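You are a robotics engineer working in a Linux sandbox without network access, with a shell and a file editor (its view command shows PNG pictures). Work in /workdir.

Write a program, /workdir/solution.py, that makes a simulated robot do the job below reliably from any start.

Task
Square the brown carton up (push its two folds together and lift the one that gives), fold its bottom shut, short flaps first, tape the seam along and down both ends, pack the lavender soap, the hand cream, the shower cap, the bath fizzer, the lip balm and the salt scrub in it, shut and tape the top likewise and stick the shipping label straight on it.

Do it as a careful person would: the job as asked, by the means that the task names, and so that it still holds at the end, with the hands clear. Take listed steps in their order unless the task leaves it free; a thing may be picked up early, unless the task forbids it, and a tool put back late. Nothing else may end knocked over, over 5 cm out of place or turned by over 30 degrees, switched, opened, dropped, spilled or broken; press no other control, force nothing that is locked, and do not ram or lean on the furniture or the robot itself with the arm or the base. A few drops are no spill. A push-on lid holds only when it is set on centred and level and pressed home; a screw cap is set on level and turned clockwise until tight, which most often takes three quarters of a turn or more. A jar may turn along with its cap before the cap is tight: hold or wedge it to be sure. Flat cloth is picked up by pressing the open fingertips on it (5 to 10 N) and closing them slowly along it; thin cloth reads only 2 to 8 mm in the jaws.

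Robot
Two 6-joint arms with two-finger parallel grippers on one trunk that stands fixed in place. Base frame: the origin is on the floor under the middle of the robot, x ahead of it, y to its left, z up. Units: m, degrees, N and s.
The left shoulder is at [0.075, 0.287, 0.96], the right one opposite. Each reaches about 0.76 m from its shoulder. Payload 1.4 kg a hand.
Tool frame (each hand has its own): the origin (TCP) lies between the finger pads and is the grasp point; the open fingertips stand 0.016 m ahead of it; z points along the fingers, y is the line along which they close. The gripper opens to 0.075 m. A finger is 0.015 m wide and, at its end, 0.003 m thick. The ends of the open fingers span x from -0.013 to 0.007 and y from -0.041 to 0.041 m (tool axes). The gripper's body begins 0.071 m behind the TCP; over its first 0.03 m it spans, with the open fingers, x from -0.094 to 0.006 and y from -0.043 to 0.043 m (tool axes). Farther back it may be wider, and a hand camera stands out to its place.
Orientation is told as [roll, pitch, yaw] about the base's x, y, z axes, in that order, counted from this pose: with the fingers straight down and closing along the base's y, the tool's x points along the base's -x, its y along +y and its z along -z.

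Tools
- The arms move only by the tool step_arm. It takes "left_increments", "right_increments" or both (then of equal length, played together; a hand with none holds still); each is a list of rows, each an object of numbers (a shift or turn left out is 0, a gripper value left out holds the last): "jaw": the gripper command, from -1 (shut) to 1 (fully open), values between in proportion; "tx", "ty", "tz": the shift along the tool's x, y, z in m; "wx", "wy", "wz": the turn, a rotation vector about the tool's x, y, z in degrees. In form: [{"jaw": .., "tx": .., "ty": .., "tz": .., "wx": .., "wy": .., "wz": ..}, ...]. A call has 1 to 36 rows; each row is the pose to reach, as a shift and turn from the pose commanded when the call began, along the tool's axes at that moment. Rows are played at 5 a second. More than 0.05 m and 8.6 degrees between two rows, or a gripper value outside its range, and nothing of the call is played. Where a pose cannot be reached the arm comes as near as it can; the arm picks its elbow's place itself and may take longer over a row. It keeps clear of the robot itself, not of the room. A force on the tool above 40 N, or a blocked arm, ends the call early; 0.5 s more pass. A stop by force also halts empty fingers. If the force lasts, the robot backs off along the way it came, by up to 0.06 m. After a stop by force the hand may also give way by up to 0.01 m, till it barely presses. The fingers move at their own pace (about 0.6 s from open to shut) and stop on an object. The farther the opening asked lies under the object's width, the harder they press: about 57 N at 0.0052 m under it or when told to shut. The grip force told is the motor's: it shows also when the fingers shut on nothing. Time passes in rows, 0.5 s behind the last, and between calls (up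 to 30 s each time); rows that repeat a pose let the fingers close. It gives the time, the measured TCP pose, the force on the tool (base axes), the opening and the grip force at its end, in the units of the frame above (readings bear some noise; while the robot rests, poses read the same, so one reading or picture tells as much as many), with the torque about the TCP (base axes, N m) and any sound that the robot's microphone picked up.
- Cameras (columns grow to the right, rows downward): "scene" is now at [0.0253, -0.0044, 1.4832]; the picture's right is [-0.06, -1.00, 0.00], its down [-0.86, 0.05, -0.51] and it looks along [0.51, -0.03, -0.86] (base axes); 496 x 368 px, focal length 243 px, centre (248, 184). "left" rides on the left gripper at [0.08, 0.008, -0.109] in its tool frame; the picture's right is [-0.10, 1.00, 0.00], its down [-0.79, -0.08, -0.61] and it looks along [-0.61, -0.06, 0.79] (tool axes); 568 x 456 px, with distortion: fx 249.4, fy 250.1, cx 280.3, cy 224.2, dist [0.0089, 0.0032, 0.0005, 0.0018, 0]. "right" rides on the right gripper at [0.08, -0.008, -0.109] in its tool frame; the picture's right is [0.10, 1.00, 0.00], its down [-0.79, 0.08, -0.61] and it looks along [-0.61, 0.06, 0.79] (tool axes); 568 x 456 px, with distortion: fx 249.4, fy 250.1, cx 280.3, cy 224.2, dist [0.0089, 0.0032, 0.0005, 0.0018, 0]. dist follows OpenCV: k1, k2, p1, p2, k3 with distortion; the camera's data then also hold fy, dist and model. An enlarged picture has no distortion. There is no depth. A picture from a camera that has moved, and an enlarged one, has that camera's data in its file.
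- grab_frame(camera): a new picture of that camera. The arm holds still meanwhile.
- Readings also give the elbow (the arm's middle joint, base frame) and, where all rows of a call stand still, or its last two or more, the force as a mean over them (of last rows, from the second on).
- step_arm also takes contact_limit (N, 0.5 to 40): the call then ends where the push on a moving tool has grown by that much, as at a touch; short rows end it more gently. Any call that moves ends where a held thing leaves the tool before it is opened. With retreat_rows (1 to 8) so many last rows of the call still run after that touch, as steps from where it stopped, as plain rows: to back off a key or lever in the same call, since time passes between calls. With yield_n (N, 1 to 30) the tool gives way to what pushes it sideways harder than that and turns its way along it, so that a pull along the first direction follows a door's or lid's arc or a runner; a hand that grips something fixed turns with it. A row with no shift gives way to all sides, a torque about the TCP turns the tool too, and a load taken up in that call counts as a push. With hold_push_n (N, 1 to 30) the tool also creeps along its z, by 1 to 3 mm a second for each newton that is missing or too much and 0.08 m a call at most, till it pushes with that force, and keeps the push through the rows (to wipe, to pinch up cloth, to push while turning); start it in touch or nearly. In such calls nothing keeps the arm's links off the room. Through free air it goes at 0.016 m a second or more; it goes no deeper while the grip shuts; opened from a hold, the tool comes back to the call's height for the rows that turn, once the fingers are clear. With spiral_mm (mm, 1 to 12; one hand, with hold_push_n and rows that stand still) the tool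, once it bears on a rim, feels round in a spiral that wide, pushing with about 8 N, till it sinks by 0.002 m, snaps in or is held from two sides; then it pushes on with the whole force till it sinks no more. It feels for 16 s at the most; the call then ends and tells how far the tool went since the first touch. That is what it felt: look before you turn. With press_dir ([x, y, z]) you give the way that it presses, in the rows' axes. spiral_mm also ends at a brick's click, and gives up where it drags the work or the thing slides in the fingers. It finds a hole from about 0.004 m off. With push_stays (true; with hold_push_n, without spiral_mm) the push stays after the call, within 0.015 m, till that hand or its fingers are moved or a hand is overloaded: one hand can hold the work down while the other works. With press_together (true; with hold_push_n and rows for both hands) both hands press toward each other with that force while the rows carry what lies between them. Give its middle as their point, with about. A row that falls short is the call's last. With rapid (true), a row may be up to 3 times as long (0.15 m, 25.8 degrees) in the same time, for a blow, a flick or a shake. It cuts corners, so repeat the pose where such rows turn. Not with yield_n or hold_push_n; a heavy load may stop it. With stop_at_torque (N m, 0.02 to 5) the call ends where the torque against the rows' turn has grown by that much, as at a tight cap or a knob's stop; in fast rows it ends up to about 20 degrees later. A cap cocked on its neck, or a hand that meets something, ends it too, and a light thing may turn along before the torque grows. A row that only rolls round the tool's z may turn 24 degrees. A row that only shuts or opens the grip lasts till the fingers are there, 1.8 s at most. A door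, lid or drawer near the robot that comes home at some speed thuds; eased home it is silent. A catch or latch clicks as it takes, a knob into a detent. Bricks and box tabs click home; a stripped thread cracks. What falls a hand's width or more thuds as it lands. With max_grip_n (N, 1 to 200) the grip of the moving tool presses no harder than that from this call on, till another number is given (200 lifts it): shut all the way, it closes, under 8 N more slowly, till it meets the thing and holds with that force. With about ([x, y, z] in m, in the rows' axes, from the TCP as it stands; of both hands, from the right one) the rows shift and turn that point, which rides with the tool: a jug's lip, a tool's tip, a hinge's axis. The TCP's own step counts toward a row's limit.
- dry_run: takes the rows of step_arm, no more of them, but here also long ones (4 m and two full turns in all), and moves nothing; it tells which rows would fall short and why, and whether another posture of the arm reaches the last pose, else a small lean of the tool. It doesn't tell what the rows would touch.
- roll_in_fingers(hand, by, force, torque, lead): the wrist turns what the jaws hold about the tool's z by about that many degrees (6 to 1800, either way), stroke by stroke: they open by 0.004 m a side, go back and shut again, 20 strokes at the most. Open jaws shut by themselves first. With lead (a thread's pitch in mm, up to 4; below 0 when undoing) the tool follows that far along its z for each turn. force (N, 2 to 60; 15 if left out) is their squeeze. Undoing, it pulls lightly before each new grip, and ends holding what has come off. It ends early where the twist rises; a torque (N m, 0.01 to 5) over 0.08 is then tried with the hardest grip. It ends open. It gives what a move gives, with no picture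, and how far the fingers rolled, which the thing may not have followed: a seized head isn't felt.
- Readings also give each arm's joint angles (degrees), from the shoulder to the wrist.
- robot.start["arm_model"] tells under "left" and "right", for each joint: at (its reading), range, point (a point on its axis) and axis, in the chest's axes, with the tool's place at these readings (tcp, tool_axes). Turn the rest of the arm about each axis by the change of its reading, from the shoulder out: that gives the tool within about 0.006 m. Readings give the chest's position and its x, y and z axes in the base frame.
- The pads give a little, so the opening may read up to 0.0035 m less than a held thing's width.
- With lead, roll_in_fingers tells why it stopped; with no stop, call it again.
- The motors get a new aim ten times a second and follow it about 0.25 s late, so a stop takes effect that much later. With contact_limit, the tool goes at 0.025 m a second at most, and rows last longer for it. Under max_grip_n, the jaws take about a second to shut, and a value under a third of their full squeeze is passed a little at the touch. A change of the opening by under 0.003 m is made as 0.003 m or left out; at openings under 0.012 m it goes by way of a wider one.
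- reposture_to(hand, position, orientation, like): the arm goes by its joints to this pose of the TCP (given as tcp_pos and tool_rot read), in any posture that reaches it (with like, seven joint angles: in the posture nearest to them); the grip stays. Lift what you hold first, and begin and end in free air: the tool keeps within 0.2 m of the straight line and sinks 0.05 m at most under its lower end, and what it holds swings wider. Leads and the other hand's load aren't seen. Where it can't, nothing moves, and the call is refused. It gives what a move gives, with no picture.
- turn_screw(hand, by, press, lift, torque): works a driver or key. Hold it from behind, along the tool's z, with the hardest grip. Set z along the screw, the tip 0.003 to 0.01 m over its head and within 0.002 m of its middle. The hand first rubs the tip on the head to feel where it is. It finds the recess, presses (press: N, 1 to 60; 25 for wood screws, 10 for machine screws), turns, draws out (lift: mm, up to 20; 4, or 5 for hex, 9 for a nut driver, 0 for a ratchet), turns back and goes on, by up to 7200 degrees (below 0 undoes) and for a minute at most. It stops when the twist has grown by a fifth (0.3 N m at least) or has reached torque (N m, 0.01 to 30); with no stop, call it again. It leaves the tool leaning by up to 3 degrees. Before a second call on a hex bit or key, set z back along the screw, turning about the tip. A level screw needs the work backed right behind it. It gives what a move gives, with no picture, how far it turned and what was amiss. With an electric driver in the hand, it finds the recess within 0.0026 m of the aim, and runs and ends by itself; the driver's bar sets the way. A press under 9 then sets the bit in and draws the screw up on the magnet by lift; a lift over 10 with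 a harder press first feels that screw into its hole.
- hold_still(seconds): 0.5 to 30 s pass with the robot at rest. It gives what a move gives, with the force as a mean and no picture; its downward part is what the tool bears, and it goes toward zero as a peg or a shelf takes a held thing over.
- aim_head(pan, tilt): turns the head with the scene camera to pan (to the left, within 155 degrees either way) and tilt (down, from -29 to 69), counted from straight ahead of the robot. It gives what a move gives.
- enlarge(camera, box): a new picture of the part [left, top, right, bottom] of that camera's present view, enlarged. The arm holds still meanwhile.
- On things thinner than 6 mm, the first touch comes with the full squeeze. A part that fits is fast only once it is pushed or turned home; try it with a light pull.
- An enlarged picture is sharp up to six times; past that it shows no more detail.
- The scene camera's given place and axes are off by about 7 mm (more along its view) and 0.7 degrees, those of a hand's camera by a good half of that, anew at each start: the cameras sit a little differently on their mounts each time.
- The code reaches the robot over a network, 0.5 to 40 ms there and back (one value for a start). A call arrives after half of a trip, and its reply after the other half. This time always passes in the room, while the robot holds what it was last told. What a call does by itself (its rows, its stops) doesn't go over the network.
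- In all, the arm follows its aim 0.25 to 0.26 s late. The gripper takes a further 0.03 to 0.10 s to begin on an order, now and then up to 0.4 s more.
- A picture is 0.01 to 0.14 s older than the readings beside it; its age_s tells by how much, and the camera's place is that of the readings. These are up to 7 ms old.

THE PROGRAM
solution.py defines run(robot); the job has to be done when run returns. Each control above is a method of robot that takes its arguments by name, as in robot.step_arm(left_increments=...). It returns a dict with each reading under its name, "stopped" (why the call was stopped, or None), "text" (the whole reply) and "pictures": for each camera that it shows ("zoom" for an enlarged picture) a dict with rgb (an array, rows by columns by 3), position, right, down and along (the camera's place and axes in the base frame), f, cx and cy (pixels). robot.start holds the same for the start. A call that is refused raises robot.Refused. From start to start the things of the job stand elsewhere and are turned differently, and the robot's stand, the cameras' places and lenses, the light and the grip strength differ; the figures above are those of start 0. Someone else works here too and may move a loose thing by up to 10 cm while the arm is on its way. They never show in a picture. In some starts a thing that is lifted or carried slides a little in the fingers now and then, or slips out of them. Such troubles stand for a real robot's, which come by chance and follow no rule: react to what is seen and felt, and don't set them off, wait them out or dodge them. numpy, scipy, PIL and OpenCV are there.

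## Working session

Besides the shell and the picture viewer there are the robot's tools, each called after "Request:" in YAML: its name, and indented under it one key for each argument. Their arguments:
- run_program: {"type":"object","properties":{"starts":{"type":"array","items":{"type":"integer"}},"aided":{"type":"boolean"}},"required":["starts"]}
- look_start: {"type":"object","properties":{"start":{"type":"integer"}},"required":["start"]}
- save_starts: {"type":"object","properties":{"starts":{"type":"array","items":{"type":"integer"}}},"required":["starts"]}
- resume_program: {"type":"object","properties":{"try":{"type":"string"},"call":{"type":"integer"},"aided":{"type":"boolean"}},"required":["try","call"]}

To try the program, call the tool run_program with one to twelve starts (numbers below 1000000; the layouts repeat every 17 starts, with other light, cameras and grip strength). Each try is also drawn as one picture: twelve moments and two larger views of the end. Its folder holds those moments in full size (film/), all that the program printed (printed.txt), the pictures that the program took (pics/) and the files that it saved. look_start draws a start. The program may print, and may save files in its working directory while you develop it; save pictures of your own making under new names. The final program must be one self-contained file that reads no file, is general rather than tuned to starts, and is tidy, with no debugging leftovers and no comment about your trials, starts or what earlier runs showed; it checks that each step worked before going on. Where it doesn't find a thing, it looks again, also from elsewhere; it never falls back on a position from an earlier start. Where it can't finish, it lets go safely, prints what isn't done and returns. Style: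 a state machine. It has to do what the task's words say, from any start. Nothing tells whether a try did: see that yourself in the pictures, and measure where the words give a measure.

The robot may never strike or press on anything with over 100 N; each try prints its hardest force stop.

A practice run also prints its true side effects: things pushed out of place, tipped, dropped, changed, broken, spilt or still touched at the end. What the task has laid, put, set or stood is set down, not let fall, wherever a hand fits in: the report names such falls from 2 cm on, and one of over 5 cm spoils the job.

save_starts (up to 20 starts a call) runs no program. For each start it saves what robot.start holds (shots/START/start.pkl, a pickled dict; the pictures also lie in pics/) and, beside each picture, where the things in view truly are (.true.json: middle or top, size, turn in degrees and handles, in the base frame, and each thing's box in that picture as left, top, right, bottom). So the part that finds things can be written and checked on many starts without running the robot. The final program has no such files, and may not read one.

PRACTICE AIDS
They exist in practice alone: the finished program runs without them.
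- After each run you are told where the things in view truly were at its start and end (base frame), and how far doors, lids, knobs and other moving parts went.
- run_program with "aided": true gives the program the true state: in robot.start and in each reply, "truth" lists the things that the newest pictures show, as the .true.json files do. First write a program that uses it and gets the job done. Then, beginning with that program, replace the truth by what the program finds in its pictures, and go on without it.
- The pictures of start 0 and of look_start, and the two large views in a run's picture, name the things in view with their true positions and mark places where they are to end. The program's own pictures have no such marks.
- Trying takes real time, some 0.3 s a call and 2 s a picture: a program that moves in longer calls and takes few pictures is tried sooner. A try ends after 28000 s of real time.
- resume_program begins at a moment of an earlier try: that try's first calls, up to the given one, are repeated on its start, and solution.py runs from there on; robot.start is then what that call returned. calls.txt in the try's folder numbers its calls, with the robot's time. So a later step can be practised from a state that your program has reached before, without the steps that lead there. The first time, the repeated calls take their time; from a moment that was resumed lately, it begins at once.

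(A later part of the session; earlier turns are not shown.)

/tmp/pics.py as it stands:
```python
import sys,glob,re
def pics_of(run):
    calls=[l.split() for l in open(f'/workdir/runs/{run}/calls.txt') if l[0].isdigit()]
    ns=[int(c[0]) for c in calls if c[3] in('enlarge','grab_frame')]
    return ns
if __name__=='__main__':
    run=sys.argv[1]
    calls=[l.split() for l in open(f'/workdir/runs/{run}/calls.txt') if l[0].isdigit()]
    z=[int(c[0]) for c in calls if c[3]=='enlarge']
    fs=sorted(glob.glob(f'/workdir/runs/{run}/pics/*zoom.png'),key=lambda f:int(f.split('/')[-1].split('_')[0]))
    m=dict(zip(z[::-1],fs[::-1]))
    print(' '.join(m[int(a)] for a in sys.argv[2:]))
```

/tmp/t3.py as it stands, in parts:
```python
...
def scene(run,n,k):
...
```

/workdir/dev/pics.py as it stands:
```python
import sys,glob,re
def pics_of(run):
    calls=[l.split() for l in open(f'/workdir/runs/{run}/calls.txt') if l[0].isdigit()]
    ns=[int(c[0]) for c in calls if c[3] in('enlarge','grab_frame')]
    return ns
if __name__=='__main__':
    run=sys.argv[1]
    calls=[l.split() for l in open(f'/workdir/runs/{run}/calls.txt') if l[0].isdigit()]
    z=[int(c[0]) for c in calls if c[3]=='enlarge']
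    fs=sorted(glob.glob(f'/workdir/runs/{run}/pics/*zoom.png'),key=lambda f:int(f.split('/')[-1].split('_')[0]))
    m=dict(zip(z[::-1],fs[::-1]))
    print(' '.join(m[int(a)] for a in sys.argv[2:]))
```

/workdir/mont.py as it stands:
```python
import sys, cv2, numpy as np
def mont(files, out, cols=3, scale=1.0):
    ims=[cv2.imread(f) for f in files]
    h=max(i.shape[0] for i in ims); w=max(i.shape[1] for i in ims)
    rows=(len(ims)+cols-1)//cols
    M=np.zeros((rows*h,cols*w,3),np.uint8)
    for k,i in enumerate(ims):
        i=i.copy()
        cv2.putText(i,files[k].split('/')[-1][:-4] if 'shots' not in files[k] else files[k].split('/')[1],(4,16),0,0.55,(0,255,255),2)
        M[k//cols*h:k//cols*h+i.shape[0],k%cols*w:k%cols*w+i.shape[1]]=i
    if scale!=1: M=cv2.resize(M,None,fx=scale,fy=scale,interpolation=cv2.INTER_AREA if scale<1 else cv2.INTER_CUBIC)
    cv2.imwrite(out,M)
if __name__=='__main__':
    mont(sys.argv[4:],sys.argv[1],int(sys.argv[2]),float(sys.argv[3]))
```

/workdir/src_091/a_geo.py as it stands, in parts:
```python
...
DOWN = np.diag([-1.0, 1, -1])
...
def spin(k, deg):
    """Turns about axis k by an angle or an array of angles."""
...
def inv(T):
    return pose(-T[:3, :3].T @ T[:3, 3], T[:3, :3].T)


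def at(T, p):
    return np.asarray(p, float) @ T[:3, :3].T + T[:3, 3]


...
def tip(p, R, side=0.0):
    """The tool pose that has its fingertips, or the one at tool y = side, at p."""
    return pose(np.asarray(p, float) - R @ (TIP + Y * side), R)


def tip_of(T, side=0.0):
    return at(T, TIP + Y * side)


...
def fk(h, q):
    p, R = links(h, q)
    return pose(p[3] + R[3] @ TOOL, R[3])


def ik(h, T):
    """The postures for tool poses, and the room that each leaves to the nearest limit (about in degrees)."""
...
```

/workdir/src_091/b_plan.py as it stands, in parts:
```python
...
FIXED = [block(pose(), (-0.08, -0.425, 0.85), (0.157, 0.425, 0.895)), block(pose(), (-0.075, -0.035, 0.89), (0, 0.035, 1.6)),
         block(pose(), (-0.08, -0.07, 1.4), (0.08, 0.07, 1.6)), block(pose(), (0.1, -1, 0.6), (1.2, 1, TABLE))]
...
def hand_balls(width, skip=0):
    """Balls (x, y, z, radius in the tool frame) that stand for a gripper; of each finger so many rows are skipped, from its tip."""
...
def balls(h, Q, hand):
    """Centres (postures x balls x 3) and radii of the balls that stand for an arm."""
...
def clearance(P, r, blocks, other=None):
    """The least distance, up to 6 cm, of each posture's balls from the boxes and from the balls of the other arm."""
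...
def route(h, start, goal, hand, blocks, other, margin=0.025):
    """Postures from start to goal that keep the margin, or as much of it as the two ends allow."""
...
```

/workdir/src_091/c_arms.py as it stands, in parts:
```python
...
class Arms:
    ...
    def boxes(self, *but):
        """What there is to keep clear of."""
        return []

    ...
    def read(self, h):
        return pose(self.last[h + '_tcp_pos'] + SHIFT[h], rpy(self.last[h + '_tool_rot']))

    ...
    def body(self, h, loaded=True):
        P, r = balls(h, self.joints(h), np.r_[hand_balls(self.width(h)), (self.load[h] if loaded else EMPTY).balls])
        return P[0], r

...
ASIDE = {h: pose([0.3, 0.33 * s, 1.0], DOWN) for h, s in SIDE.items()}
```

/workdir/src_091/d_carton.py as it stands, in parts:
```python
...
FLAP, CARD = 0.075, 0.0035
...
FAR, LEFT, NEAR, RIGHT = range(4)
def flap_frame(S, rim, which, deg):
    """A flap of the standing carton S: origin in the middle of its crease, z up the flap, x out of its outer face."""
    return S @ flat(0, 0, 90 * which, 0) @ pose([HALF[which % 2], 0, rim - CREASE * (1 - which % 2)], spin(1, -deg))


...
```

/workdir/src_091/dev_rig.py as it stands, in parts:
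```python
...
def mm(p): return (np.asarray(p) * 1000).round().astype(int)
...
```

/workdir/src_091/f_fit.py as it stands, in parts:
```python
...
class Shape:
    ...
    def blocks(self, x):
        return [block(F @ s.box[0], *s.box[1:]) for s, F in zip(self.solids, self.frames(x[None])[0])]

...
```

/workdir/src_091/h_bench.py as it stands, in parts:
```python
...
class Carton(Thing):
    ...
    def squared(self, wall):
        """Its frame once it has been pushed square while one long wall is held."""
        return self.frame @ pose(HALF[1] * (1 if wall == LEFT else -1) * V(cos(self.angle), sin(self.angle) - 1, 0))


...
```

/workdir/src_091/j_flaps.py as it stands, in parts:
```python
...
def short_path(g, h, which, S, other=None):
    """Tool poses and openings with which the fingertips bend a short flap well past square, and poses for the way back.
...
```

View /workdir/pics/m.png

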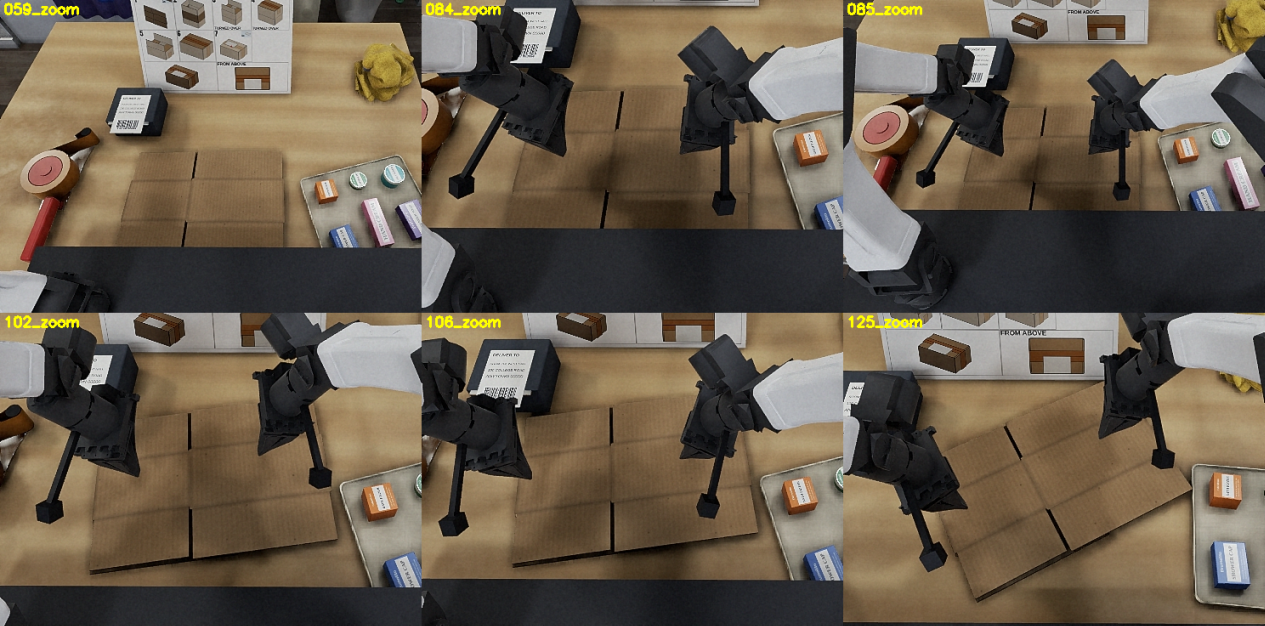

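```bash
cd /workdir/runs; sed -n 378,500p 091_start37/log.txt | cut -c1-200
```

```text
   way (15, 0) [28. 31. 34. 37. 39.]
      [658] see carton: 322 46 13 90 -4 -1 -1 -0 r0.62 n282 
[667] over r [-70  29  82] e[-1  0  1] 0d F[ 1 -1  0] w46
[675] down r [-76  32  42] e[-7  3 10] 2d F[-1  0 -8] w46
      [676] snap 
   above slot 16
      [682] see carton: 323 46 13 90 -4 -1 0 -0 r0.57 n484 
== near_flap call 682 t 863 cpu 110
   trace right 1.6 31/24 39/29 41/30 42/33 44/34 46/33 48/33 49/33 51/23 51/20 49/15 58/13 51/9 54/6
   choose pinch left 151 room 16 clear 60 apart 44
   pinch (np.float64(-0.04000000000000001), 10, -90)
   choose off_flap left 4 room 16 clear 60 apart 60
      [684] see carton: 324 45 13 90 -4 -2 -2 1 r0.56 n414 
[687] pinch l [347 131 892] e[1 2 0] 0d F[ 5  0 -1] w2
      [693] see carton: 410 82 38 90 -4 -2 0 1 r0.60 n399 (179) (59) 
   trace right 0.6 54/27 58/19 60/21 61/25 58/29 56/33 54/35 51/34 50/22 49/21 39/20 31/18 33/14 36/11
   check  right room [54. 58. 60. 61. 58. 56. 54. 51.] apart [60 60 58 52 46 40 36 34]
[699] 13 l [ 45  79 152] e[ 2 -1 -1] 1d F[ 1 -2 -3] w2 | r [-103   38  155] e[-1  0  1] 0d F[8 2 1] w0
      [702] snap 
[703] 45 l [ 46  80 152] e[ 3  0 -1] 1d F[ 1 -1 -2] w2 | r [-77  39 140] e[-3  1 -1] 1d F[ 6  0 -2] w0
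[704] 60 l [ 45  79 152] e[ 2  0 -1] 1d F[-4  2 -6] w2 | r [-68  40 131] e[-5  2  0] 1d F[ 7 -1 -3] w0
[705] 75 l [ 45  78 152] e[ 2 -2 -1] 1d F[-2  1 -4] w2 | r [-60  34 118] e[-4  5  1] 2d F[ 5 -2 -3] w0
[707] 105 l [ 44  77 152] e[ 1 -2 -1] 1d F[-3  4 -5] w2 | r [-49   5  91] e[8 1 2] 2d F[ 1 -1 -2] w0
[709] 131 l [ 39  82 152] e[-4  2 -1] 1d F[ 1 -2  1] w2 | r [-67  -6  63] e[-1 -6 -3] 2d F[-6 -1 -1] w0
      [710] snap 
   choose off_flap left 3 room 17 clear 60 apart 60
      [717] see carton: 405 83 38 90 -4 0 61 -1 r0.68 n417 (221) (206) 
== far_flap call 717 t 903 cpu 116
   trace left 0.6 18/25 20/17 21/18 22/22 24/25 26/25 28/25 31/25 34/18 24/14 29/16 34/20 35/14 30/12
   choose pinch right 120 room 61 clear 60 apart 31
   pinch (np.float64(-0.05500000000000001), 40, 90)
   choose off_flap right 6 room 55 clear 60 apart 60
      [719] see carton: 404 83 38 90 -4 0 65 -1 r0.66 n393 
[722] pinch r [408 -12 892] e[0 0 0] 0d F[ 0 -1 -5] w3
   trace left 0.4 20/21 21/14 23/16 24/20 26/24 28/29 30/32 33/32 36/22 37/23 33/21 36/18 35/14 34/11
   check  left room [20. 21. 23. 24. 26. 28. 30. 33.] apart [60 60 60 60 60 56 48 40]
[731] 13 l [ 99 -34 151] e[-3  4 -3] 1d F[-3  3  0] w0 | r [-53 -78 153] e[ 2 -1  1] 1d F[0 1 0] w3
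      [734] snap 
[735] 45 l [ 77 -39 141] e[ 4 -1  0] 1d F[-3  2  0] w0 | r [-55 -78 154] e[ 1 -1  1] 0d F[ 1  1 -1] w3
[736] 60 l [ 70 -41 132] e[ 7 -3  1] 2d F[-3  3  0] w0 | r [-54 -78 154] e[ 1 -1  2] 0d F[-5  0 -8] w3
[737] 75 l [ 62 -30 118] e[5 0 1] 1d F[-1  0  0] w0 | r [-57 -77 154] e[-2 -1  2] 0d F[-5  2 -4] w3
[739] 105 l [60 -5 87] e[ 3 -1 -1] 1d F[-1  3  1] w0 | r [-57 -77 153] e[-2  0  1] 1d F[-3  0 -9] w3
[741] 131 l [69 -1 67] e[ 3 -1  1] 1d F[ 1 -2  0] w0 | r [-58 -77 153] e[-3  0  1] 1d F[ 1  1 -3] w3
      [742] snap 
   choose off_flap right 6 room 55 clear 60 apart 60
      [749] see carton: 403 79 38 90 -12 0 66 1 r0.67 n411 (214) (202) 
TROUBLE far_flap the flap has sprung back
[749]  l [300 329 982] e[ 0 -1 -2] 1d F[0 0 0] w0 | r [ 300 -329  983] e[ 0  1 -1] 0d F[ 1 -1  0] w35
      [752] see label feeder: 540 332 8 r0.90 n205 
      [753] see carton: 404 79 38 90 -12 -0 66 1 r0.68 n413 
      [754] see tray: 353 -229 9 r0.79 n165 
      [755] see leaflet: 725 162 -11 r0.85 n215 
      [756] see tape gun: 387 517 -50 r0.86 n276 
== far_flap call 756 t 950 cpu 124
   trace left 0.7 17/25 18/17 19/18 21/21 22/23 24/23 26/23 29/23 32/18 37/12 42/13 44/12 46/12 46/12
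   choose pinch right 116 room 50 clear 60 apart 31
   pinch (np.float64(-0.05500000000000001), 30, 90)
   choose off_flap right 6 room 41 clear 60 apart 60
      [758] see carton: 404 79 38 90 -12 -0 69 1 r0.66 n393 
[761] pinch r [407 -15 891] e[-1  0 -2] 0d F[-2 -2  0] w3
   choose pinch left 273 room 47 clear 60 apart 60
   pinch (np.float64(0.0049999999999999906), 0, -90)
   choose off_flap left 6 room 17 clear 60 apart 60
      [763] see carton: 404 79 38 90 -12 -0 69 1 r0.66 n302 
[766] pinch l [353 137 893] e[0 1 0] 0d F[ 0  0 -4] w2
[767] splay l [ -5  87 152] e[-1 -1  1] 0d F[-2  2 -4] w3 | r [-55 -75 151] e[1 0 0] 0d F[-4  0 -6] w3
      [768] snap 
[769] splay l [ -5  98 149] e[0 0 1] 1d F[ 0  1 -5] w3 | r [-54 -76 151] e[ 1 -1  1] 0d F[4 0 0] w3
      [770] snap 
[771] splay l [ -5  98 149] e[0 0 1] 1d F[ 2  0 -5] w3 | r [-54 -75 151] e[1 0 0] 0d F[3 0 0] w3
      [772] snap 
[773] splay l [ -5  82 153] e[-1  0  0] 1d F[ 2 -3 -2] w2 | r [-55 -75 151] e[1 0 0] 1d F[-2  0 -2] w3
      [774] snap 
   choose off_flap left 6 room 24 clear 60 apart 60
   trace left 0.5 19/25 20/17 21/18 23/22 24/25 26/28 28/31 31/32 34/20 39/23 44/20 46/16 48/12 48/12
   check  left room [19. 20. 21. 23. 24. 26. 28. 31.] apart [57 50 44 40 36 33 31 32]
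[785] 13 l [ 94 -33 151] e[-8  5 -4] 2d F[-3  2  0] w0 | r [-54 -77 151] e[ 1 -1  0] 0d F[ 1  1 -1] w3
      [788] snap 
[789] 45 l [ 78 -39 142] e[ 4 -1  0] 1d F[-2  4  0] w0 | r [-56 -77 151] e[ 0 -1  0] 0d F[4 0 0] w3
[790] 60 l [ 69 -40 131] e[ 6 -2  1] 2d F[-3  3  0] w0 | r [-57 -76 151] e[-1  0  1] 0d F[-6  1 -6] w3
[791] 75 l [ 61 -30 117] e[5 0 0] 1d F[-1  3  0] w0 | r [-57 -76 151] e[-1 -1  0] 0d F[-5  1 -6] w3
[793] 105 l [60 -7 91] e[ 3 -3  2] 1d F[-1 -1  0] w0 | r [-57 -76 151] e[-1 -1  0] 0d F[-2  1 -4] w3
[795] 131 l [67  0 66] e[1 0 0] 1d F[ 3 -3 -4] w0 | r [-57 -77 151] e[-1 -1  0] 0d F[-2  0 -6] w3
      [796] snap 
   choose off_flap right 6 room 41 clear 60 apart 60
      [803] see carton: 403 76 38 90 -14 -6 69 0 r0.66 n439 (192) (210) 
TROUBLE far_flap the flap has sprung back
[803]  l [301 330 983] e[ 1  0 -1] 0d F[-2  0 -1] w0 | r [ 300 -329  985] e[0 1 1] 0d F[-2  1 -2] w35
      [806] see label feeder: 541 332 8 r0.89 n205 
      [807] see carton: 404 76 38 90 -14 -7 69 1 r0.66 n440 
      [808] see tray: 353 -229 9 r0.79 n165 
      [809] see leaflet: 725 162 -11 r0.83 n215 
      [810] see tape gun: 387 517 -50 r0.85 n276 
== far_flap call 810 t 1015 cpu 134
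   trace left 0.7 17/25 18/17 19/18 21/21 22/23 24/23 26/23 29/23 32/18 37/12 42/13 44/12 46/12 46/12
   choose pinch right 116 room 50 clear 60 apart 31
   pinch (np.float64(-0.05500000000000001), 30, 90)
   choose off_flap right 6 room 42 clear 60 apart 60
      [812] see carton: 404 75 38 90 -14 -7 71 1 r0.65 n421 
[815] pinch r [407 -19 893] e[-1  0  0] 0d F[ 2  0 -1] w3
   trace left 0.5 19/25 20/17 21/18 23/22 24/25 26/28 28/31 31/33 33/20 38/23 44/20 46/16 48/12 48/12
   check  left room [19. 20. 21. 23. 24. 26. 28. 31.] apart [58 51 45 40 36 33 31 33]
[821] 13 l [ 97 -35 153] e[-5  3 -2] 1d F[-5  2 -1] w0 | r [-55 -76 153] e[0 0 0] 0d F[ 4  0 -4] w3
      [824] snap 
[825] 45 l [ 76 -39 142] e[ 3 -1  0] 1d F[-7  2 -3] w0 | r [-56 -76 153] e[0 0 0] 0d F[-5  0 -6] w3
[826] 60 l [ 66 -40 132] e[ 3 -2  1] 1d F[-5  4 -2] w0 | r [-57 -76 154] e[-1  0  0] 0d F[-4  0 -2] w3
[827] 75 l [ 59 -37 120] e[ 3 -8  2] 2d F[-3  3 -3] w0 | r [-57 -76 153] e[-1  0  0] 0d F[-5  1 -4] w3
[829] 105 l [51 -3 88] e[-5  1 -1] 1d F[-1  4 -2] w0 | r [-56 -76 154] e[-1  0  1] 0d F[ 4  0 -3] w3
[831] 131 l [62  1 66] e[-4  1  0] 1d F[ 4  3 -3] w0 | r [-56 -76 153] e[0 0 0] 0d F[-1  0 -3] w3
      [832] snap 
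   choose off_flap right 6 room 42 clear 60 apart 60
      [839] see carton: 403 75 38 90 69 -6 69 1 r0.62 n422 (200) (185) 
== right_flap call 839 t 1055 cpu 139
   choose plan_edge right 418 room 10 clear 15 apart 23
      [842] see carton: 404 75 38 90 69 -6 69 1 r0.68 n182 
[845] bar l [59 20 99] e[ 1 -2  4] 1d F[ 0  1 -4] w0 | r [ 90 -35 217] e[-2 -1 -1] 1d F[0 1 1] w0
      [846] snap 
[852] 0 r [ 91 -31 190] e[-2  3  7] 2d F[ 6 -2 -7] w0
[853] 0 r [ 90 -31 191] e[-2  3  8] 2d F[ 3 -1 -8] w0
[854] 3 r [ 90 -27 193] e[-3  4 10] 3d F[ -2   2 -13] w0
[855] 8 r [ 87 -19 192] e[-5  6 10] 4d F[  3   1 -23] w0
[856] 16 r [ 87  -7 189] e[-5  6  9] 4d F[  1  -1 -22] w0
[857] 24 l [59 20 98] e[ 1 -2  3] 1d F[ 1  0 -4] w0 | r [ 88   6 184] e[-5 10  8] 4d F[ -1  -4 -16] w0
```

```bash
cd /workdir; python3 mont.py pics/m.png 3 0.85 $(python3 dev/pics.py 091_start37 734 742 749 788 796 824 2>&1) && echo ok; sed -n 724,745p runs/091_start37/calls.txt | cut -c1-150
```

```text
ok
724 917.7 s step_arm
725 918.5 s step_arm
726 919.2 s step_arm
727 919.9 s step_arm
728 920.7 s step_arm
729 921.6 s step_arm
730 922.5 s step_arm
731 923.3 s step_arm
732 924.0 s step_arm
733 924.7 s step_arm
734 924.8 s enlarge
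735 925.5 s step_arm
736 926.2 s step_arm
737 927.2 s step_arm
738 928.1 s step_arm
739 929.0 s step_arm
740 930.0 s step_arm
741 930.7 s step_arm
742 930.7 s enlarge
743 932.9 s step_arm
744 936.7 s step_arm
745 938.1 s step_arm
```

View /workdir/pics/m.png

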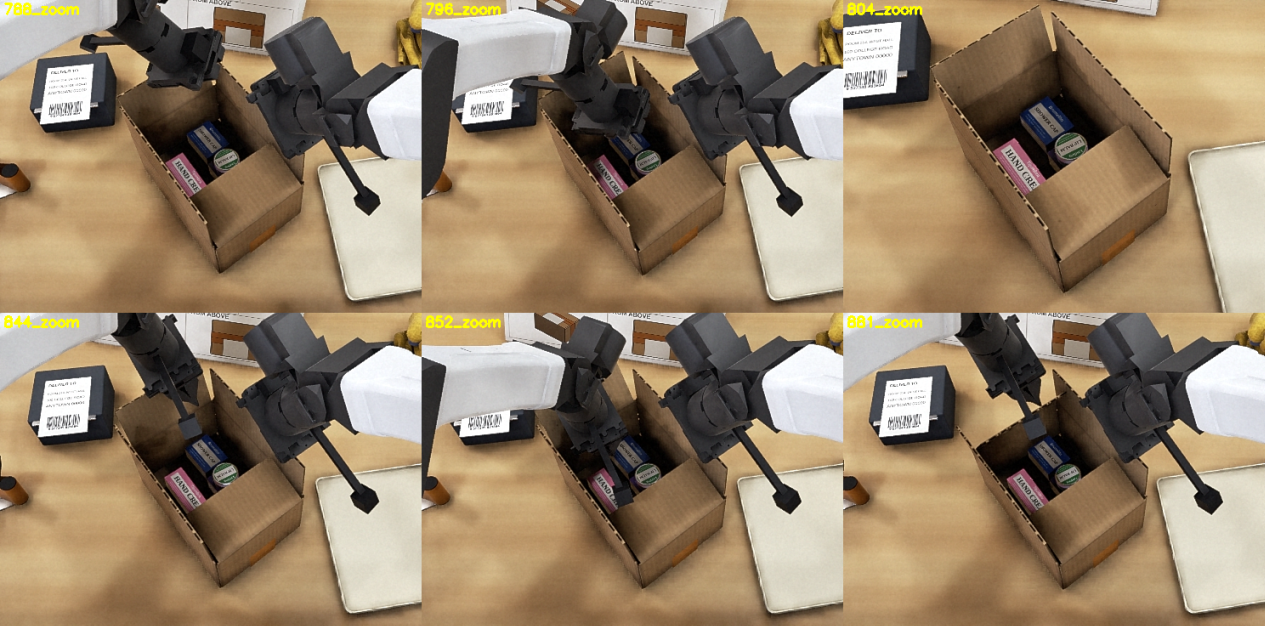

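```bash
cd /workdir; cat dev/t3.py; cat src/d_carton.py; cat src/dev_rig.py | sed -n 1,100p; grep -n "def blocks" -A14 src/f_fit.py; cat src/g_shapes.py
```

```text
import sys; sys.argv=['x']
src=open('/workdir/src/fake.py').read().replace("if __name__ == '__main__':","if 0:"); exec(src)
log=lambda *a:None
def scene(run,n,k):
    d=next(d for d in each(run,'states') if d['n']==n)
    g=Fake(k); job=Job(g); g.carton.shape=CARTON[d['way']]; g.carton.taped=d['taped']; g.goods=[t for t in g.goods if t.name in d['x']]
    for t in g.everything()+g.goods: t.x=d['x'][t.name].copy()
    g.things=g.everything()+g.goods; g.edge=d["edge"]; job.__dict__.update(d['job']); job.slides=Counter(); job.failures=Counter(); SHIFT.update(d['SHIFT']); ZERO.update(d['ZERO'])
    for h in HANDS: g.P[h]=g.aim[h]=g.sent[h]=ASIDE[h]
    g.worst={}
    return g,job
# ------------------------------------------------------- the carton's shape

HALF = V(0.11, 0.075)      # half the inner length and width
FLAP, CARD = 0.075, 0.0035
WALL = 0.101               # height of the long walls; the short ones end CREASE lower at the shut end
CREASE = 0.005
FLOOR, RIM = 0.0075, 0.1028     # inside the upright carton; its long creases
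FAR, LEFT, NEAR, RIGHT = range(4)


def flap_frame(S, rim, which, deg):
    """A flap of the standing carton S: origin in the middle of its crease, z up the flap, x out of its outer face."""
    return S @ flat(0, 0, 90 * which, 0) @ pose([HALF[which % 2], 0, rim - CREASE * (1 - which % 2)], spin(1, -deg))


def carton_blocks(S, rim, angles, solid=False):
    out = [block(S, (-0.115, -0.08, 0), (0.115, 0.08, rim))] if solid else []
    for k, deg in enumerate(angles):
        w = HALF[1 - k % 2]
        if deg is not None:
            out.append(block(flap_frame(S, rim, k, deg), (0, -w, 0), (0.004, w, FLAP)))
        if not solid:
            out.append(block(flap_frame(S, rim, k, 0), (0, -w, -rim), (0.004, w, 0)))
    return out


import pickle, os, time, sys, glob
np.set_printoptions(precision=4, suppress=True, linewidth=170)
def log(*a):
    with open('log.txt', 'a') as f: print(*a, file=f)
def each(run, name):
    with open(f'/workdir/runs/{run}/{name}.pkl', 'rb') as f:
        while True:
            try: yield pickle.load(f)
            except EOFError: return
def cam_pose(pic): return pose(pic['position'], np.column_stack([pic['right'], pic['down'], pic['along']]))
def mm(p): return (np.asarray(p) * 1000).round().astype(int)
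def true_carton(T, way):
    T = {t['name'][13:]: t for t in T if t['name'].startswith('brown carton')}
    def now(n, d=0): return T[n]['now'] if n in T else d
    th = now('left wall', now('right wall', 180 - now('back wall', 90))); c = T.get('')
    if way == SIDEWAYS: return None
    order = {STANDING: 'left front right back', UPRIGHT: 'right front left back', LYING: 'left back right front'}[way].split()
    ends = ('top', 'bottom') if way == UPRIGHT else ('bottom', 'top')
    fl = [now(f'{n} {e} flap', np.nan) for e in ends for n in order]
    if way == LYING: return V(*c['centre'][:2], c['yaw'] + 90, th, *fl) if c else None
    if way == UPRIGHT and 'inside' in T: return V(*T['inside']['top'][:2], wrap(T['inside']['yaw'] - 30, 180) + 30, 90, *fl)
    if not c: return None
    R = turn(Z, c['yaw'] + 180 * (way == STANDING)); return V(*(V(*c['centre'][:2]) + (R @ V(-0.075 * cos(th), -0.075 * sin(th) - 0.00175, 0))[:2]), wrap(c['yaw'] + 180 * (way == STANDING)), th, *fl)
def truths(T):
    out = {}
    if 'red tape gun' in T: t = T['red tape gun']; out['tape gun'] = spot_of(flat(*t['centre'][:2], t['yaw']) @ pose(V(0.1393, -0.05, 0) + ROLL))
    if 'shipping label' in T: t = T['shipping label']; out['label feeder'] = V(*t['centre'][:2], t['yaw'] + 90)
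    if 'gift tray' in T: t = T['gift tray']; out['tray'] = V(*t['centre'][:2], t['yaw'])
    if 'carton leaflet' in T: t = T['carton leaflet']; out['leaflet'] = spot_of(flat(*t['centre'][:2], t['yaw'] + 90) @ pose([-.0965, 0, 0]))
    for good in GOODS:
        if good[0] in T: t = T[good[0]]; out[good[0]] = V(*t['centre'][:2], t['yaw'])
    return out
def brief(x): return ' '.join(f'{v:.0f}' for v in (*x[:2] * 1000, *x[2:8]))
class Dev(Bench):
    strict, snaps, stop_at = True, True, ()
    def __init__(self, robot):
        self.n = 0; self.fresh = []; super().__init__(robot)
    def call(self, name, **kw):
        r = super().call(name, **kw); self.n += 1
        if 'truth' in r and r['pictures']: self.fresh = r['truth']
        if name == 'step_arm':
            extra = [l for l in r['text'].split('\n') if not l.startswith(('t:', 'stops so far', 'left_', 'right_', 'chest', 'head', 'left joints', 'right joints'))]
            if extra: log('   call', self.n, '|', ' / '.join(extra).replace("the force on the tool changed by as much as was asked; the commanded pose now lies on the row's line, as far along as the tool got", 'CONTACT')[:300])
        return r
    def everything(self): return [self.carton, self.gun, self.feeder, self.tray, self.leaflet]
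    def enter(self, job, state):
        log(f'== {state} call {self.n} t {self.last.get("t", 0):.0f} cpu {time.process_time():.0f}')
        d = {k: getattr(self, k) for k in ('bias', 'push', 'drag', 'sent', 'aim', 'n', 'edge', 'heap')}
        d.update(stamp=stamp(self.last), state=state, SHIFT=SHIFT, ZERO=ZERO, mount=self.eyes.mount, whole={k: v for k, v in self.eyes.whole.__dict__.items() if k not in ('nearest', 'tints')}, way=self.carton.way, taped=self.carton.taped,
                 x={t.name: t.x for t in self.everything() + self.goods}, things=[t.name for t in self.things], lie={t.name: (t.shapes + [t.shape]).index(t.shape) for t in self.everything() + self.goods}, job={k: v for k, v in job.__dict__.items() if k != 'g'})
        with open('states.pkl', 'ab') as f: pickle.dump(d, f)
        if state in self.stop_at: raise SystemExit
    def restore(self, job, d):
        self.__dict__.update({k: d[k] for k in ('bias', 'push', 'drag', 'sent', 'aim', 'n', 'edge')}); SHIFT.update(d['SHIFT']); ZERO.update(d['ZERO'])
        self.eyes.mount = d['mount']; self.eyes.whole = View.__new__(View); self.eyes.whole.__dict__.update(d['whole']); self.carton.shape = CARTON[d['way']]; self.carton.taped = d.get('taped', set())
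        self.goods = [t for t in self.goods if t.name in d['x']]
        for t in self.everything() + self.goods:
            t.x = np.r_[d['x'][t.name], np.zeros(len(t.x))][:len(t.x)]; t.lost = t.name not in d['things']
            if 'lie' in d: t.shape = (t.shapes + [BARE_FEEDER])[d['lie'][t.name]]
        self.things = [t for t in self.everything() + self.goods if t.name in d['things']]; job.__dict__.update(d['job']); job.failures = Counter(job.failures); job.slides = Counter(job.slides if isinstance(job.slides, dict) else {}); self.heap = d.get('heap', .036)
        if 'lie' not in d:
            self.edge = np.r_[self.edge, -.4]
            self.gun.x = spot_of(flat(*self.gun.x) @ pose(ROLL)); job.failures = dict.fromkeys(job.STEPS, 0)
            job.gun_spot = self.gun.x if job.gun_home is not None else None
            job.gun_home = self.gun.x if job.gun_home is None else spot_of(job.gun_home @ pose(ROLL))
    def report(self, thing, fits, views):
        ev, mean, count, shape, x = max(fits, key=lambda f: f[0])
        true = true_carton(self.fresh, CARTON.index(shape)) if thing is self.carton else truths({t['name']: t for t in self.fresh}).get(thing.name)
        log(f'      [{self.n}] see {thing.name}: {brief(x)} r{mean:.2f} n{count}', *[f'({f[0]:.0f})' for f in fits if len(fits) > 1], '' if true is None else '| true ' + brief(true))
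        with open('fits.pkl', 'ab') as f: pickle.dump((self.n, thing.name, CARTON.index(shape) if thing is self.carton else None, thing.x, x, true, [(v.T, v.f, v.c, v.arms, cv2.imencode('.png', v.rgb)[1]) for v in views]), f)
    def show(self, tag='', hands=HANDS, F=None):
        out = []
        for h in hands:
            T = self.tcp(h); R = np.eye(3) if F is None else F[:3, :3].T; p = at(T, self.load[h].point); p = p if F is None else at(inv(F), p)
            out.append(f"{h[0]} {mm(p)} e{mm(-R @ self.error(h))} {gap(T, self.aim[h])[1]:.0f}d F{(R @ self.force(h)).round().astype(int)} w{self.width(h) * 1000:.0f}")
        log(f'[{self.n}] {tag}', ' | '.join(out))
    def snap(self, p, times=2.5):
        if not self.snaps: return
        u, v = self.eyes.whole.pixel(p); H, W = self.eyes.whole.rgb.shape[:2]; a, b = W / times / 2, H / times / 2
        u = np.clip(u, a, W - a); v = np.clip(v, b, H - b)
        self.call('enlarge', camera='scene', box=[int(u - a), int(v - b), int(u + a), int(v + b)])
        true = true_carton(self.fresh, self.carton.way); log(f'      [{self.n}] snap', '' if true is None else brief(true))
def check(h, Ts, blocks=(), width=0.0, other=None, tag=''):
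    Q, room = ik(h, np.array(Ts))
    log('   check', tag, h, 'room', room.round(), 'apart', mm(clearance(*balls(h, Q, hand_balls(width)), [], other)) if other is not None else '')
def resumed(robot):
    """The saved state that fits robot.start, if this is a resumed try."""
    if robot.start['t'] < 1: return None
    found = [(np.abs(d['stamp'] - stamp(robot.start)).max(), k, run, d) for k, (run, n) in enumerate(RESUME) for d in each(run, 'states') if d['n'] == n]
    off, _, run, d = min(found)
    log('resumed', run, d['n'], off, stamp(robot.start))
    return d
def stamp(r): return np.r_[r['left_tcp_pos'], r['right_tcp_pos']]
def run(robot):
    d = resumed(robot)
    if d: Eyes.__init__ = lambda self, g: setattr(self, 'g', g)
    g = Dev(robot); job = Job(g)
    if d: g.restore(job, d)
    try: trial(g, job)
    except SystemExit: pass
66:    def blocks(self, x):
67-        return [block(F @ s.box[0], *s.box[1:]) for s, F in zip(self.solids, self.frames(x[None])[0])]
68-
69-    def hides(self, x, eye, P):
70-        return np.any([s.hides(at(inv(F), eye), at(inv(F), P)) for s, F in zip(self.solids, self.frames(x[None])[0])], 0)
71-
72-    def visible(self, view, x, others=()):
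73-        """The points that show past the arms and the other things; with None for these, all that face the camera."""
74-        P = self.points(x[None])[0][0]
75-        keep = ~np.any([shape.hides(y, view.eye, P) for shape, y in [(self, x), *(others or ())]], 0)
76-        if others is not None:
77-            keep[keep] = view.shows(P[keep]) & ~SHELF.hides(view.eye, P[keep])
78-        return keep
79-
80-    def agreement(self, view, rows, keep, blur):
LYING, STANDING, SIDEWAYS, UPRIGHT = range(4)


def carton_frames(way, x):
    """Frames of the walls and flaps. The measures: x, y, heading, the angle between the walls, the four flaps at the upper
    (or near) end, and the four at the other. A lying carton's frame is in the middle of its lowest wall."""
    angle, zero = x[:, 3], np.zeros(len(x))
    side = HALF[1] * cos(angle), HALF[1] * sin(angle)
    if way == LYING:
        B = flat(zero, -side[0], 0, CARD + side[1]) @ pose(R=np.column_stack([Y, -Z, -X]))
    else:
        B = {STANDING: pose(Z * (WALL / 2 + FLAP)), SIDEWAYS: pose(Z * (HALF[0] + CARD), spin(1, 90)), UPRIGHT: pose(Z * (RIM - WALL / 2))}[way]
    walls = [flat(HALF[0], 0, angle - 90, 0), flat(*side, 90, 0), flat(-HALF[0], 0, angle + 90, 0), flat(-side[0], -side[1], 270, 0)]
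    walls = (flat(*x.T[:3]) @ B)[:, None] @ np.stack(walls, 1)
    hinges = np.tile(np.eye(4), (len(x), 8, 1, 1))
    hinges[:, :, :3, :3] = np.repeat([np.eye(3), spin(0, 180)], 4, 0) @ spin(1, -x[:, 4:])
    hinges[:, :, 0, 3], hinges[:, :, 2, 3] = CARD / 2, np.outer([1, -1], [SHORT_WALL / 2, WALL / 2] * 2).ravel()
    return np.concatenate([walls, np.tile(walls, (1, 2, 1, 1)) @ hinges], 1)


SHORT_WALL = 0.094
SHUT_BELOW = V(90, 0, 0, 0, 0, 90, 90, 90, 90)
PANELS = [Solid((0, -w, -h / 2), (CARD, w, h / 2), step=0.011) for w, h in [(HALF[1], SHORT_WALL), (HALF[0], WALL)] * 2]
PANELS += [Solid((-CARD / 2, -w, 0), (CARD / 2, w, FLAP), step=0.011).above(0.001) for w in [HALF[1] - 0.004, HALF[0] - 0.0005] * 4]
CARTON = [Shape(PANELS, 0.22 if way == LYING else 0.15, frames=lambda x, way=way: carton_frames(way, x)) for way in range(4)]
FOOT = Solid((-0.115, -0.08, 0), (0.115, 0.08, 0.075), step=0.025).points     # the part of a standing carton that may meet other things

# The gun's frame lies in the middle of its roller, with x from the handle to the nose and y toward the roll; its measures
# tell where the roll is. It is kept on its side plate, and may come to lie with that up.
ROLLER, ROLL, GUN_HALF = 0.012, V(-0.1035, 0.0595, 0), 0.029
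HANDLE = Solid((-0.292, 0.0225, -0.014), (-0.163, 0.0415, 0.015), step=0.005)
GUN_PARTS = [Solid((-0.157, 0.006, -0.024), (-0.05, 0.113, 0.0245), True, 0.006), Solid((-0.1415, 0.0215, -0.026), (-0.0655, 0.0975, 0.026), True, 0.006),
             HANDLE, Solid((-0.0115, -0.0115, -0.025), (0.0115, 0.0115, 0.025), True, 0.006)]
SIDE_PLATE = Plate([(0.002, 0.005), (-0.075, 0.074), (-0.178, 0.072), (-0.178, 0.017), (-0.003, -0.002)], -GUN_HALF, -0.026)
GUN = Shape(GUN_PARTS, 0.2, (355, 0.28), base=pose(GUN_HALF * Z - ROLL))
TAPE_ROLL = Shape(GUN_PARTS[:2], 0.06, (355, 0.28), base=pose(GUN_HALF * Z - ROLL))
GUN_OVER = Shape(GUN_PARTS + [SIDE_PLATE], 0.2, base=pose(GUN_HALF * Z, spin(0, 180)) @ pose(-ROLL))
FEEDER = Shape([Solid((-0.023, -0.059, 0), (0.082, 0.059, 0.074)), Solid((-0.0575, -0.0385, 0.075), (0.057, 0.0385, 0.0765), step=0.006)], 0.08)
BARE_FEEDER = Shape(FEEDER.solids[:1], 0.08)
TRAY = Shape([Solid((-0.11, -0.135, 0), (0.11, 0.135, 0.01))], 0.15)
TRAY_FLOOR = 0.004
LEAFLET = Shape([Solid((0, -0.21, 0), (0.002, 0.21, 0.297), step=0.012, frame=pose(R=spin(1, 30)))], 0.2)




def propped(height, x):
    """Frames of a solid with its middle at a height. The measures: x, y, heading, how much higher it lies, and its two tilts."""
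    return (flat(*x.T[:3], TABLE + height + np.maximum(x[:, 3], -TRAY_FLOOR)) @ pose(np.zeros((len(x), 3)), spin(0, x[:, 4]) @ spin(1, x[:, 5])))[:, None]
```

```bash
cd /workdir; cat > /tmp/a1.py <<'E'
exec(open('/workdir/dev/t3.py').read())
import pickle
for n,holdx in ((717,-0.055),(756,-0.055),(810,-0.055)):
    g,job=scene('091_start37',n,3)
    c=g.carton
    print(c.x.round(3))
    S=c.squared(RIGHT)
    # holder
    F = flap_frame(S, c.rim, RIGHT, 0)
    T=F @ tip([CARD / 2, holdx, FLAP - 0.025], spin(0, 40 if n==717 else 30) @ spin(2, 90) @ DOWN)
    g.P['right']=g.aim['right']=g.sent['right']=T
    path,widths,back=short_path(g,'left',FAR,S,g.body('right'))
    hand=hand_balls(0.035 if n==756 else 0)
    q=ik('left',path[0])[0]
    blk=c.blocks()
    print('tool z in S',(S[:3,:3].T@path[0][:3,:3]).round(2), 'tip', at(inv(S),tip_of(path[0])).round(3))
    print('goal clear',[round(1000*clearance(*balls('left',q,hand_balls(0)),[b])[0]) for b in blk])
    P,r=g.body('right')
    way=route('left',ik('left',ASIDE['left'])[0],q,hand,FIXED+g.boxes(),(P,r+0.015))
    print(len(way))
    Q=np.linspace(way[-2],way[-1],21)[10:]
    for qq in Q:
        T=fk('left',qq); print(mm(at(inv(S),tip_of(T))), round(1000*clearance(*balls('left',qq,hand_balls(0)),blk)[0]))
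E
python3 /tmp/a1.py
```

```text
[ 0.405  0.083 38.108 90.    -4.145  0.048 61.169 -1.487 90.    90.    90.    90.   ]
tool z in S [[ 0.69  0.65 -0.32]
 [ 0.41 -0.72 -0.56]
 [-0.59  0.25 -0.77]] tip [ 0.136 -0.038  0.149]
goal clear [52, 60, 60, 60, 7, 53, 60, 41, 60, 60, 60, 60]
3
[132  -5 182] 14
[133  -8 179] 13
[134 -12 176] 11
[134 -15 172] 10
[135 -18 169] 10
[135 -21 166] 11
[135 -25 162] 10
[136 -28 159] 9
[136 -31 155] 9
[136 -35 152] 9
[136 -38 149] 7
[  0.404   0.079  38.185  90.    -12.123  -0.194  66.321   0.984  90.     90.     90.     90.   ]
tool z in S [[-0.98  0.17  0.13]
 [ 0.09  0.87 -0.48]
 [-0.19 -0.46 -0.87]] tip [ 0.136 -0.038  0.149]
goal clear [51, 60, 60, 60, -3, 49, 60, 41, 60, 60, 60, 60]
3
[146  26 157] 9
[146  19 156] 9
[145  13 155] 7
[144   6 154] 6
[143   0 153] 5
[142  -6 152] 4
[141 -13 152] 3
[140 -19 151] 1
[139 -25 150] 0
[137 -32 149] -2
[136 -38 149] -3
[  0.404   0.076  38.286  90.    -13.559  -6.622  69.343   1.116  90.     90.     90.     90.   ]
tool z in S [[-0.98  0.18  0.13]
 [ 0.09  0.87 -0.48]
 [-0.19 -0.46 -0.87]] tip [ 0.136 -0.038  0.149]
goal clear [51, 60, 60, 60, -3, 55, 60, 40, 60, 60, 60, 60]
3
[147  23 159] 7
[146  17 158] 6
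[145  11 157] 6
[144   5 156] 5
[143  -1 155] 5
[142  -8 154] 3
[141 -14 153] 2
[140 -20 152] 0
[139 -26 151] -1
[137 -32 150] -2
[136 -38 149] -3
```

```bash
cd /workdir; python3 dev/shut.py 2>&1 | tail -50; cat dev/shut.py; grep -n "^==" runs/091_start40/log.txt | tail -8
```

```text
084_start18 flaps 47 35 d [3, 0, 1] l [-47  22 184] e[3 1 2] 1d F[-2  1 -8] | r [ 58   0 187] e[ 4 -1  1] 1d F[  0   0 -18]
084_start18 flaps 55 54 d [3, -18, -4] l [-52  16 183] e[-2 -5  1] 1d F[-1  3 -8] | r [ 53  14 197] e[-1 13 11] 3d F[ -4  -4 -11]
084_start18 flaps 47 39 d [0, 0, -1] l [-45  23 111] e[5 2 2] 2d F[ 1 -2 -9] | r [ 55   1 112] e[1 0 0] 1d F[  0   0 -18]
084_start25 flaps 46 34 d [7, -6, 1] l [-48  19 187] e[ 2 -2  5] 1d F[ 0  0 -7] | r [ 55   5 187] e[1 4 1] 1d F[  0   0 -17]
084_start31 flaps 48 33 d [9, -9, 2] l [-49  18 187] e[ 1 -3  5] 1d F[ 0 -1 -8] | r [ 54   3 185] e[ 0  2 -1] 1d F[  1  -1 -19]
084_start31 flaps 57 53 d [3, -3, 1] l [-47  20 187] e[ 3 -1  5] 1d F[-1  0 -8] | r [ 55   3 186] e[1 2 0] 1d F[  1   0 -19]
084_start31 flaps 50 40 d [2, 0, -1] l [-49  20 109] e[ 1 -1  0] 1d F[-3  1 -6] | r [ 55   3 109] e[ 2  2 -3] 1d F[ -1   2 -19]
084_start31 flaps -3 53 d [11, 6, 0] l [-47  19 112] e[ 3 -2  4] 1d F[-1  2 -4] | r [ 41   0 122] e[-13  -1  10] 3d F[ 10   3 -20]
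084_start31 flaps -2 14 d [2, -2, -1] l [-49  18 110] e[ 1 -3  2] 1d F[-1  1 -6] | r [ 57  13 177] e[ 3 12 64] 7d F[4 2 0]
084_start33 flaps 49 38 d [7, -3, 1] l [-49  19 183] e[ 1 -2  1] 1d F[-1 -1 -8] | r [ 51   5 185] e[-3  4 -1] 2d F[  0   1 -18]
084_start33 flaps 50 39 d [3, 1, -1] l [-50  21 107] e[ 0  0 -2] 0d F[ 0  2 -6] | r [ 53   5 112] e[-1  4 -1] 1d F[  1   0 -18]
089_start17 flaps 48 36 d [6, -1, 1] l [-49  20 186] e[ 1 -1  4] 1d F[-1  0 -8] | r [ 54   5 186] e[0 5 0] 2d F[  0   1 -19]
089_start17 flaps 55 53 d [8, -27, -4] l [-49  19 187] e[ 1 -2  5] 1d F[ 0  0 -9] | r [ 61  12 198] e[ 7 11 12] 4d F[ -6  -3 -13]
089_start17 flaps 44 52 d [11, -25, -4] l [-51  18 186] e[-1 -3  4] 1d F[-1  2 -7] | r [ 57  11 200] e[ 3 10 14] 3d F[ -3  -3 -12]
089_start17 flaps 48 35 d [6, -6, 2] l [-49  17 112] e[ 1 -4  3] 1d F[-1  2 -6] | r [ 52   6 113] e[-2  5  0] 2d F[  0   0 -19]
089_start19 flaps 44 33 d [5, -1, 1] l [-49  22 183] e[1 1 1] 0d F[-1  1 -7] | r [ 55   5 184] e[ 1  4 -2] 1d F[  1  -1 -18]
089_start19 flaps 49 40 d [5, 1, 0] l [-47  24 111] e[3 3 2] 1d F[-1 -1 -9] | r [ 51   7 112] e[-3  6 -1] 2d F[ -1   0 -18]
089_start23 flaps 48 32 d [5, -16, 6] l [-48  19 187] e[ 2 -2  5] 1d F[ 1  0 -8] | r [ 54   4 185] e[ 0  3 -1] 1d F[ -1   0 -19]
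090_start26 flaps 48 30 d [4, -3, 1] l [-46  20 186] e[ 4 -1  4] 1d F[ 0  0 -8] | r [ 51   6 185] e[-2  5 -1] 2d F[  0   0 -19]
090_start26 flaps 49 40 d [6, -5, 1] l [-50  19 110] e[ 0 -2  1] 1d F[ 0  4 -4] | r [ 53   5 114] e[-1  4  1] 2d F[ -1   0 -18]
090_start27 flaps 49 33 d [8, -9, 1] l [-50  18 188] e[ 0 -3  6] 1d F[ 0  1 -7] | r [ 55   4 185] e[ 1  3 -1] 1d F[ -1   0 -18]
090_start27 flaps 49 40 d [8, -6, 2] l [-50  18 113] e[ 0 -3  5] 1d F[ 0  1 -8] | r [ 51   5 112] e[-2  5 -1] 2d F[ -1  -1 -17]
090_start28 flaps 47 32 d [5, -3, 1] l [-48  20 183] e[ 2 -1  1] 1d F[ -1  -1 -10] | r [ 55   4 186] e[2 3 0] 1d F[  0   1 -17]
090_start28 flaps 46 39 d [3, -2, 0] l [-48  21 111] e[2 0 2] 0d F[ 0  0 -7] | r [ 54   5 112] e[ 0  4 -1] 1d F[ -1   0 -18]
091_start24 flaps 45 31 d [3, -16, 7] l [-46  21 187] e[4 0 5] 1d F[-1 -1 -8] | r [ 54   4 185] e[ 0  3 -1] 1d F[ -1   0 -18]
091_start24 flaps 47 39 d [6, -5, 1] l [-49  19 111] e[ 1 -2  3] 1d F[ 0 -2 -9] | r [ 55   4 113] e[1 3 0] 1d F[ -1  -1 -18]
091_start29 flaps 41 40 d [7, -4, 2] l [-44  20 185] e[ 6 -1  3] 1d F[-2  1 -6] | r [ 54   3 186] e[0 2 0] 1d F[ -1   0 -19]
091_start29 flaps 47 40 d [2, -2, 0] l [-49  20 109] e[ 1 -1  0] 0d F[ 0  2 -5] | r [ 55   1 113] e[1 1 0] 1d F[ -1   1 -18]
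091_start35 flaps 48 32 d [5, -1, 1] l [-48  22 183] e[2 1 1] 1d F[ 0  0 -9] | r [ 59  -3 187] e[ 5 -4  1] 2d F[ -1   0 -16]
091_start35 flaps 50 39 d [6, -4, 0] l [-51  20 110] e[-1 -1  1] 1d F[ 0  4 -6] | r [ 53   5 112] e[0 4 0] 1d F[  0  -1 -19]
091_start37 flaps 48 36 d [8, -6, 2] l [-47  21 185] e[3 0 3] 1d F[ 0  1 -7] | r [ 55   4 186] e[1 3 0] 1d F[  1   0 -19]
091_start37 flaps 49 39 d [1, 1, 0] l [-47  24 111] e[3 3 2] 1d F[ 0 -1 -8] | r [ 54   3 112] e[1 2 0] 1d F[  2   0 -18]
091_start38 flaps 49 35 d [6, -5, 1] l [-46  19 188] e[ 4 -2  6] 1d F[-2  1 -8] | r [ 54   4 186] e[1 3 0] 1d F[  0   1 -19]
091_start38 flaps 56 53 d [3, -4, 0] l [-46  20 187] e[ 4 -1  5] 1d F[ 0 -1 -8] | r [ 54   5 188] e[0 4 2] 2d F[  1   1 -18]
091_start38 flaps 49 40 d [3, -3, 1] l [-48  22 109] e[2 1 0] 0d F[-1  5 -5] | r [ 52   2 113] e[-1  2  1] 1d F[  1  -1 -18]
091_start39 flaps 47 32 d [8, -9, 1] l [-48  17 187] e[ 2 -4  5] 1d F[ 0  2 -7] | r [ 54   4 187] e[0 3 1] 1d F[  1  -1 -18]
091_start39 flaps 49 39 d [9, -5, 1] l [-48  17 113] e[ 2 -4  4] 1d F[ 0  0 -8] | r [ 52   5 114] e[-1  4  1] 2d F[  1   0 -17]
091_start40 flaps 49 33 d [19, 10, 21] l [-60  33 166] e[-10  12 -16] 6d F[ 1 -3  0] | r [ 62  -3 183] e[ 8 -4 -3] 3d F[ -3   3 -16]
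091_start42 flaps 48 36 d [8, -8, 1] l [-49  19 187] e[ 1 -2  5] 1d F[-1  1 -6] | r [ 54   4 186] e[0 3 0] 1d F[  1   1 -18]
091_start42 flaps 46 39 d [4, -6, 1] l [-49  21 110] e[1 0 1] 1d F[-1  4 -5] | r [ 52   5 113] e[-2  4  0] 1d F[  0   1 -19]
091_start47 flaps 41 39 d [4, 0, 2] l [-47  25 185] e[3 4 3] 2d F[-2  1 -8] | r [ 55   4 185] e[ 2  3 -1] 2d F[  0  -1 -18]
091_start47 flaps 47 40 d [7, -5, 1] l [-49  20 112] e[ 1 -1  3] 1d F[ 0  2 -6] | r [ 57   4 113] e[3 3 0] 1d F[  0   0 -17]
091_start48 flaps 49 36 d [8, -7, 1] l [-49  18 186] e[ 1 -3  4] 1d F[-1  0 -7] | r [ 54   3 186] e[0 2 0] 1d F[  0   1 -18]
091_start48 flaps 48 41 d [9, -6, 1] l [-50  18 113] e[ 0 -3  5] 1d F[ 0  1 -7] | r [ 52   4 111] e[-1  3 -1] 2d F[ -1   0 -19]
091_start49 flaps 48 30 d [6, -1, 1] l [-47  21 183] e[3 0 1] 1d F[-1  0 -7] | r [ 53   6 186] e[-1  5  0] 2d F[  1   0 -18]
091_start49 flaps 48 39 d [6, -3, 2] l [-48  19 113] e[ 2 -2  4] 1d F[-1  1 -7] | r [ 51   6 112] e[-3  5 -1] 2d F[ -1   0 -18]
091_start50 flaps 47 31 d [1, 2, 0] l [-48  23 181] e[ 2  2 -1] 1d F[-1  1 -7] | r [ 51   4 185] e[-2  3 -1] 2d F[  0   0 -19]
091_start50 flaps 47 38 d [1, 0, 0] l [-51  18 107] e[-1 -3 -2] 1d F[ 0  1 -6] | r [ 52   3 111] e[-1  2 -2] 1d F[  0  -1 -18]
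import re,glob,sys
for f in sorted(glob.glob('/workdir/runs/09*/log.txt')+glob.glob('/workdir/runs/08[49]*/log.txt')) if len(sys.argv)<2 else [f'/workdir/runs/{r}/log.txt' for r in sys.argv[1:]]:
    L=open(f).read().split('\n')
    for i,l in enumerate(L):
        if l.startswith('== tape'):
            prev=[x for x in L[:i] if 'see carton' in x][-1]
            sh=[k for k in range(i,min(i+30,len(L))) if '] shut ' in L[k]]
            if len(sh)<2: continue
            nxt=[x for x in L[sh[1]:] if 'see carton' in x][0]
            a=[int(v) for v in prev.split('carton: ')[1].split()[:8]]; b=[int(v) for v in nxt.split('carton: ')[1].split()[:8]]
            print(f.split('/')[-2], 'flaps',a[5],a[7],'d',[b[k]-a[k] for k in range(3)], re.sub(r' w\d+','',L[sh[1]].split('shut ')[1]))
83:== ready_gun call 169 t 203 cpu 35
88:== near_flap call 182 t 221 cpu 36
108:== far_flap call 218 t 271 cpu 45
128:== right_flap call 254 t 315 cpu 54
145:== left_flap call 283 t 362 cpu 60
159:== tape call 305 t 391 cpu 66
220:== tape call 393 t 604 cpu 169
266:== tape call 441 t 780 cpu 273
```

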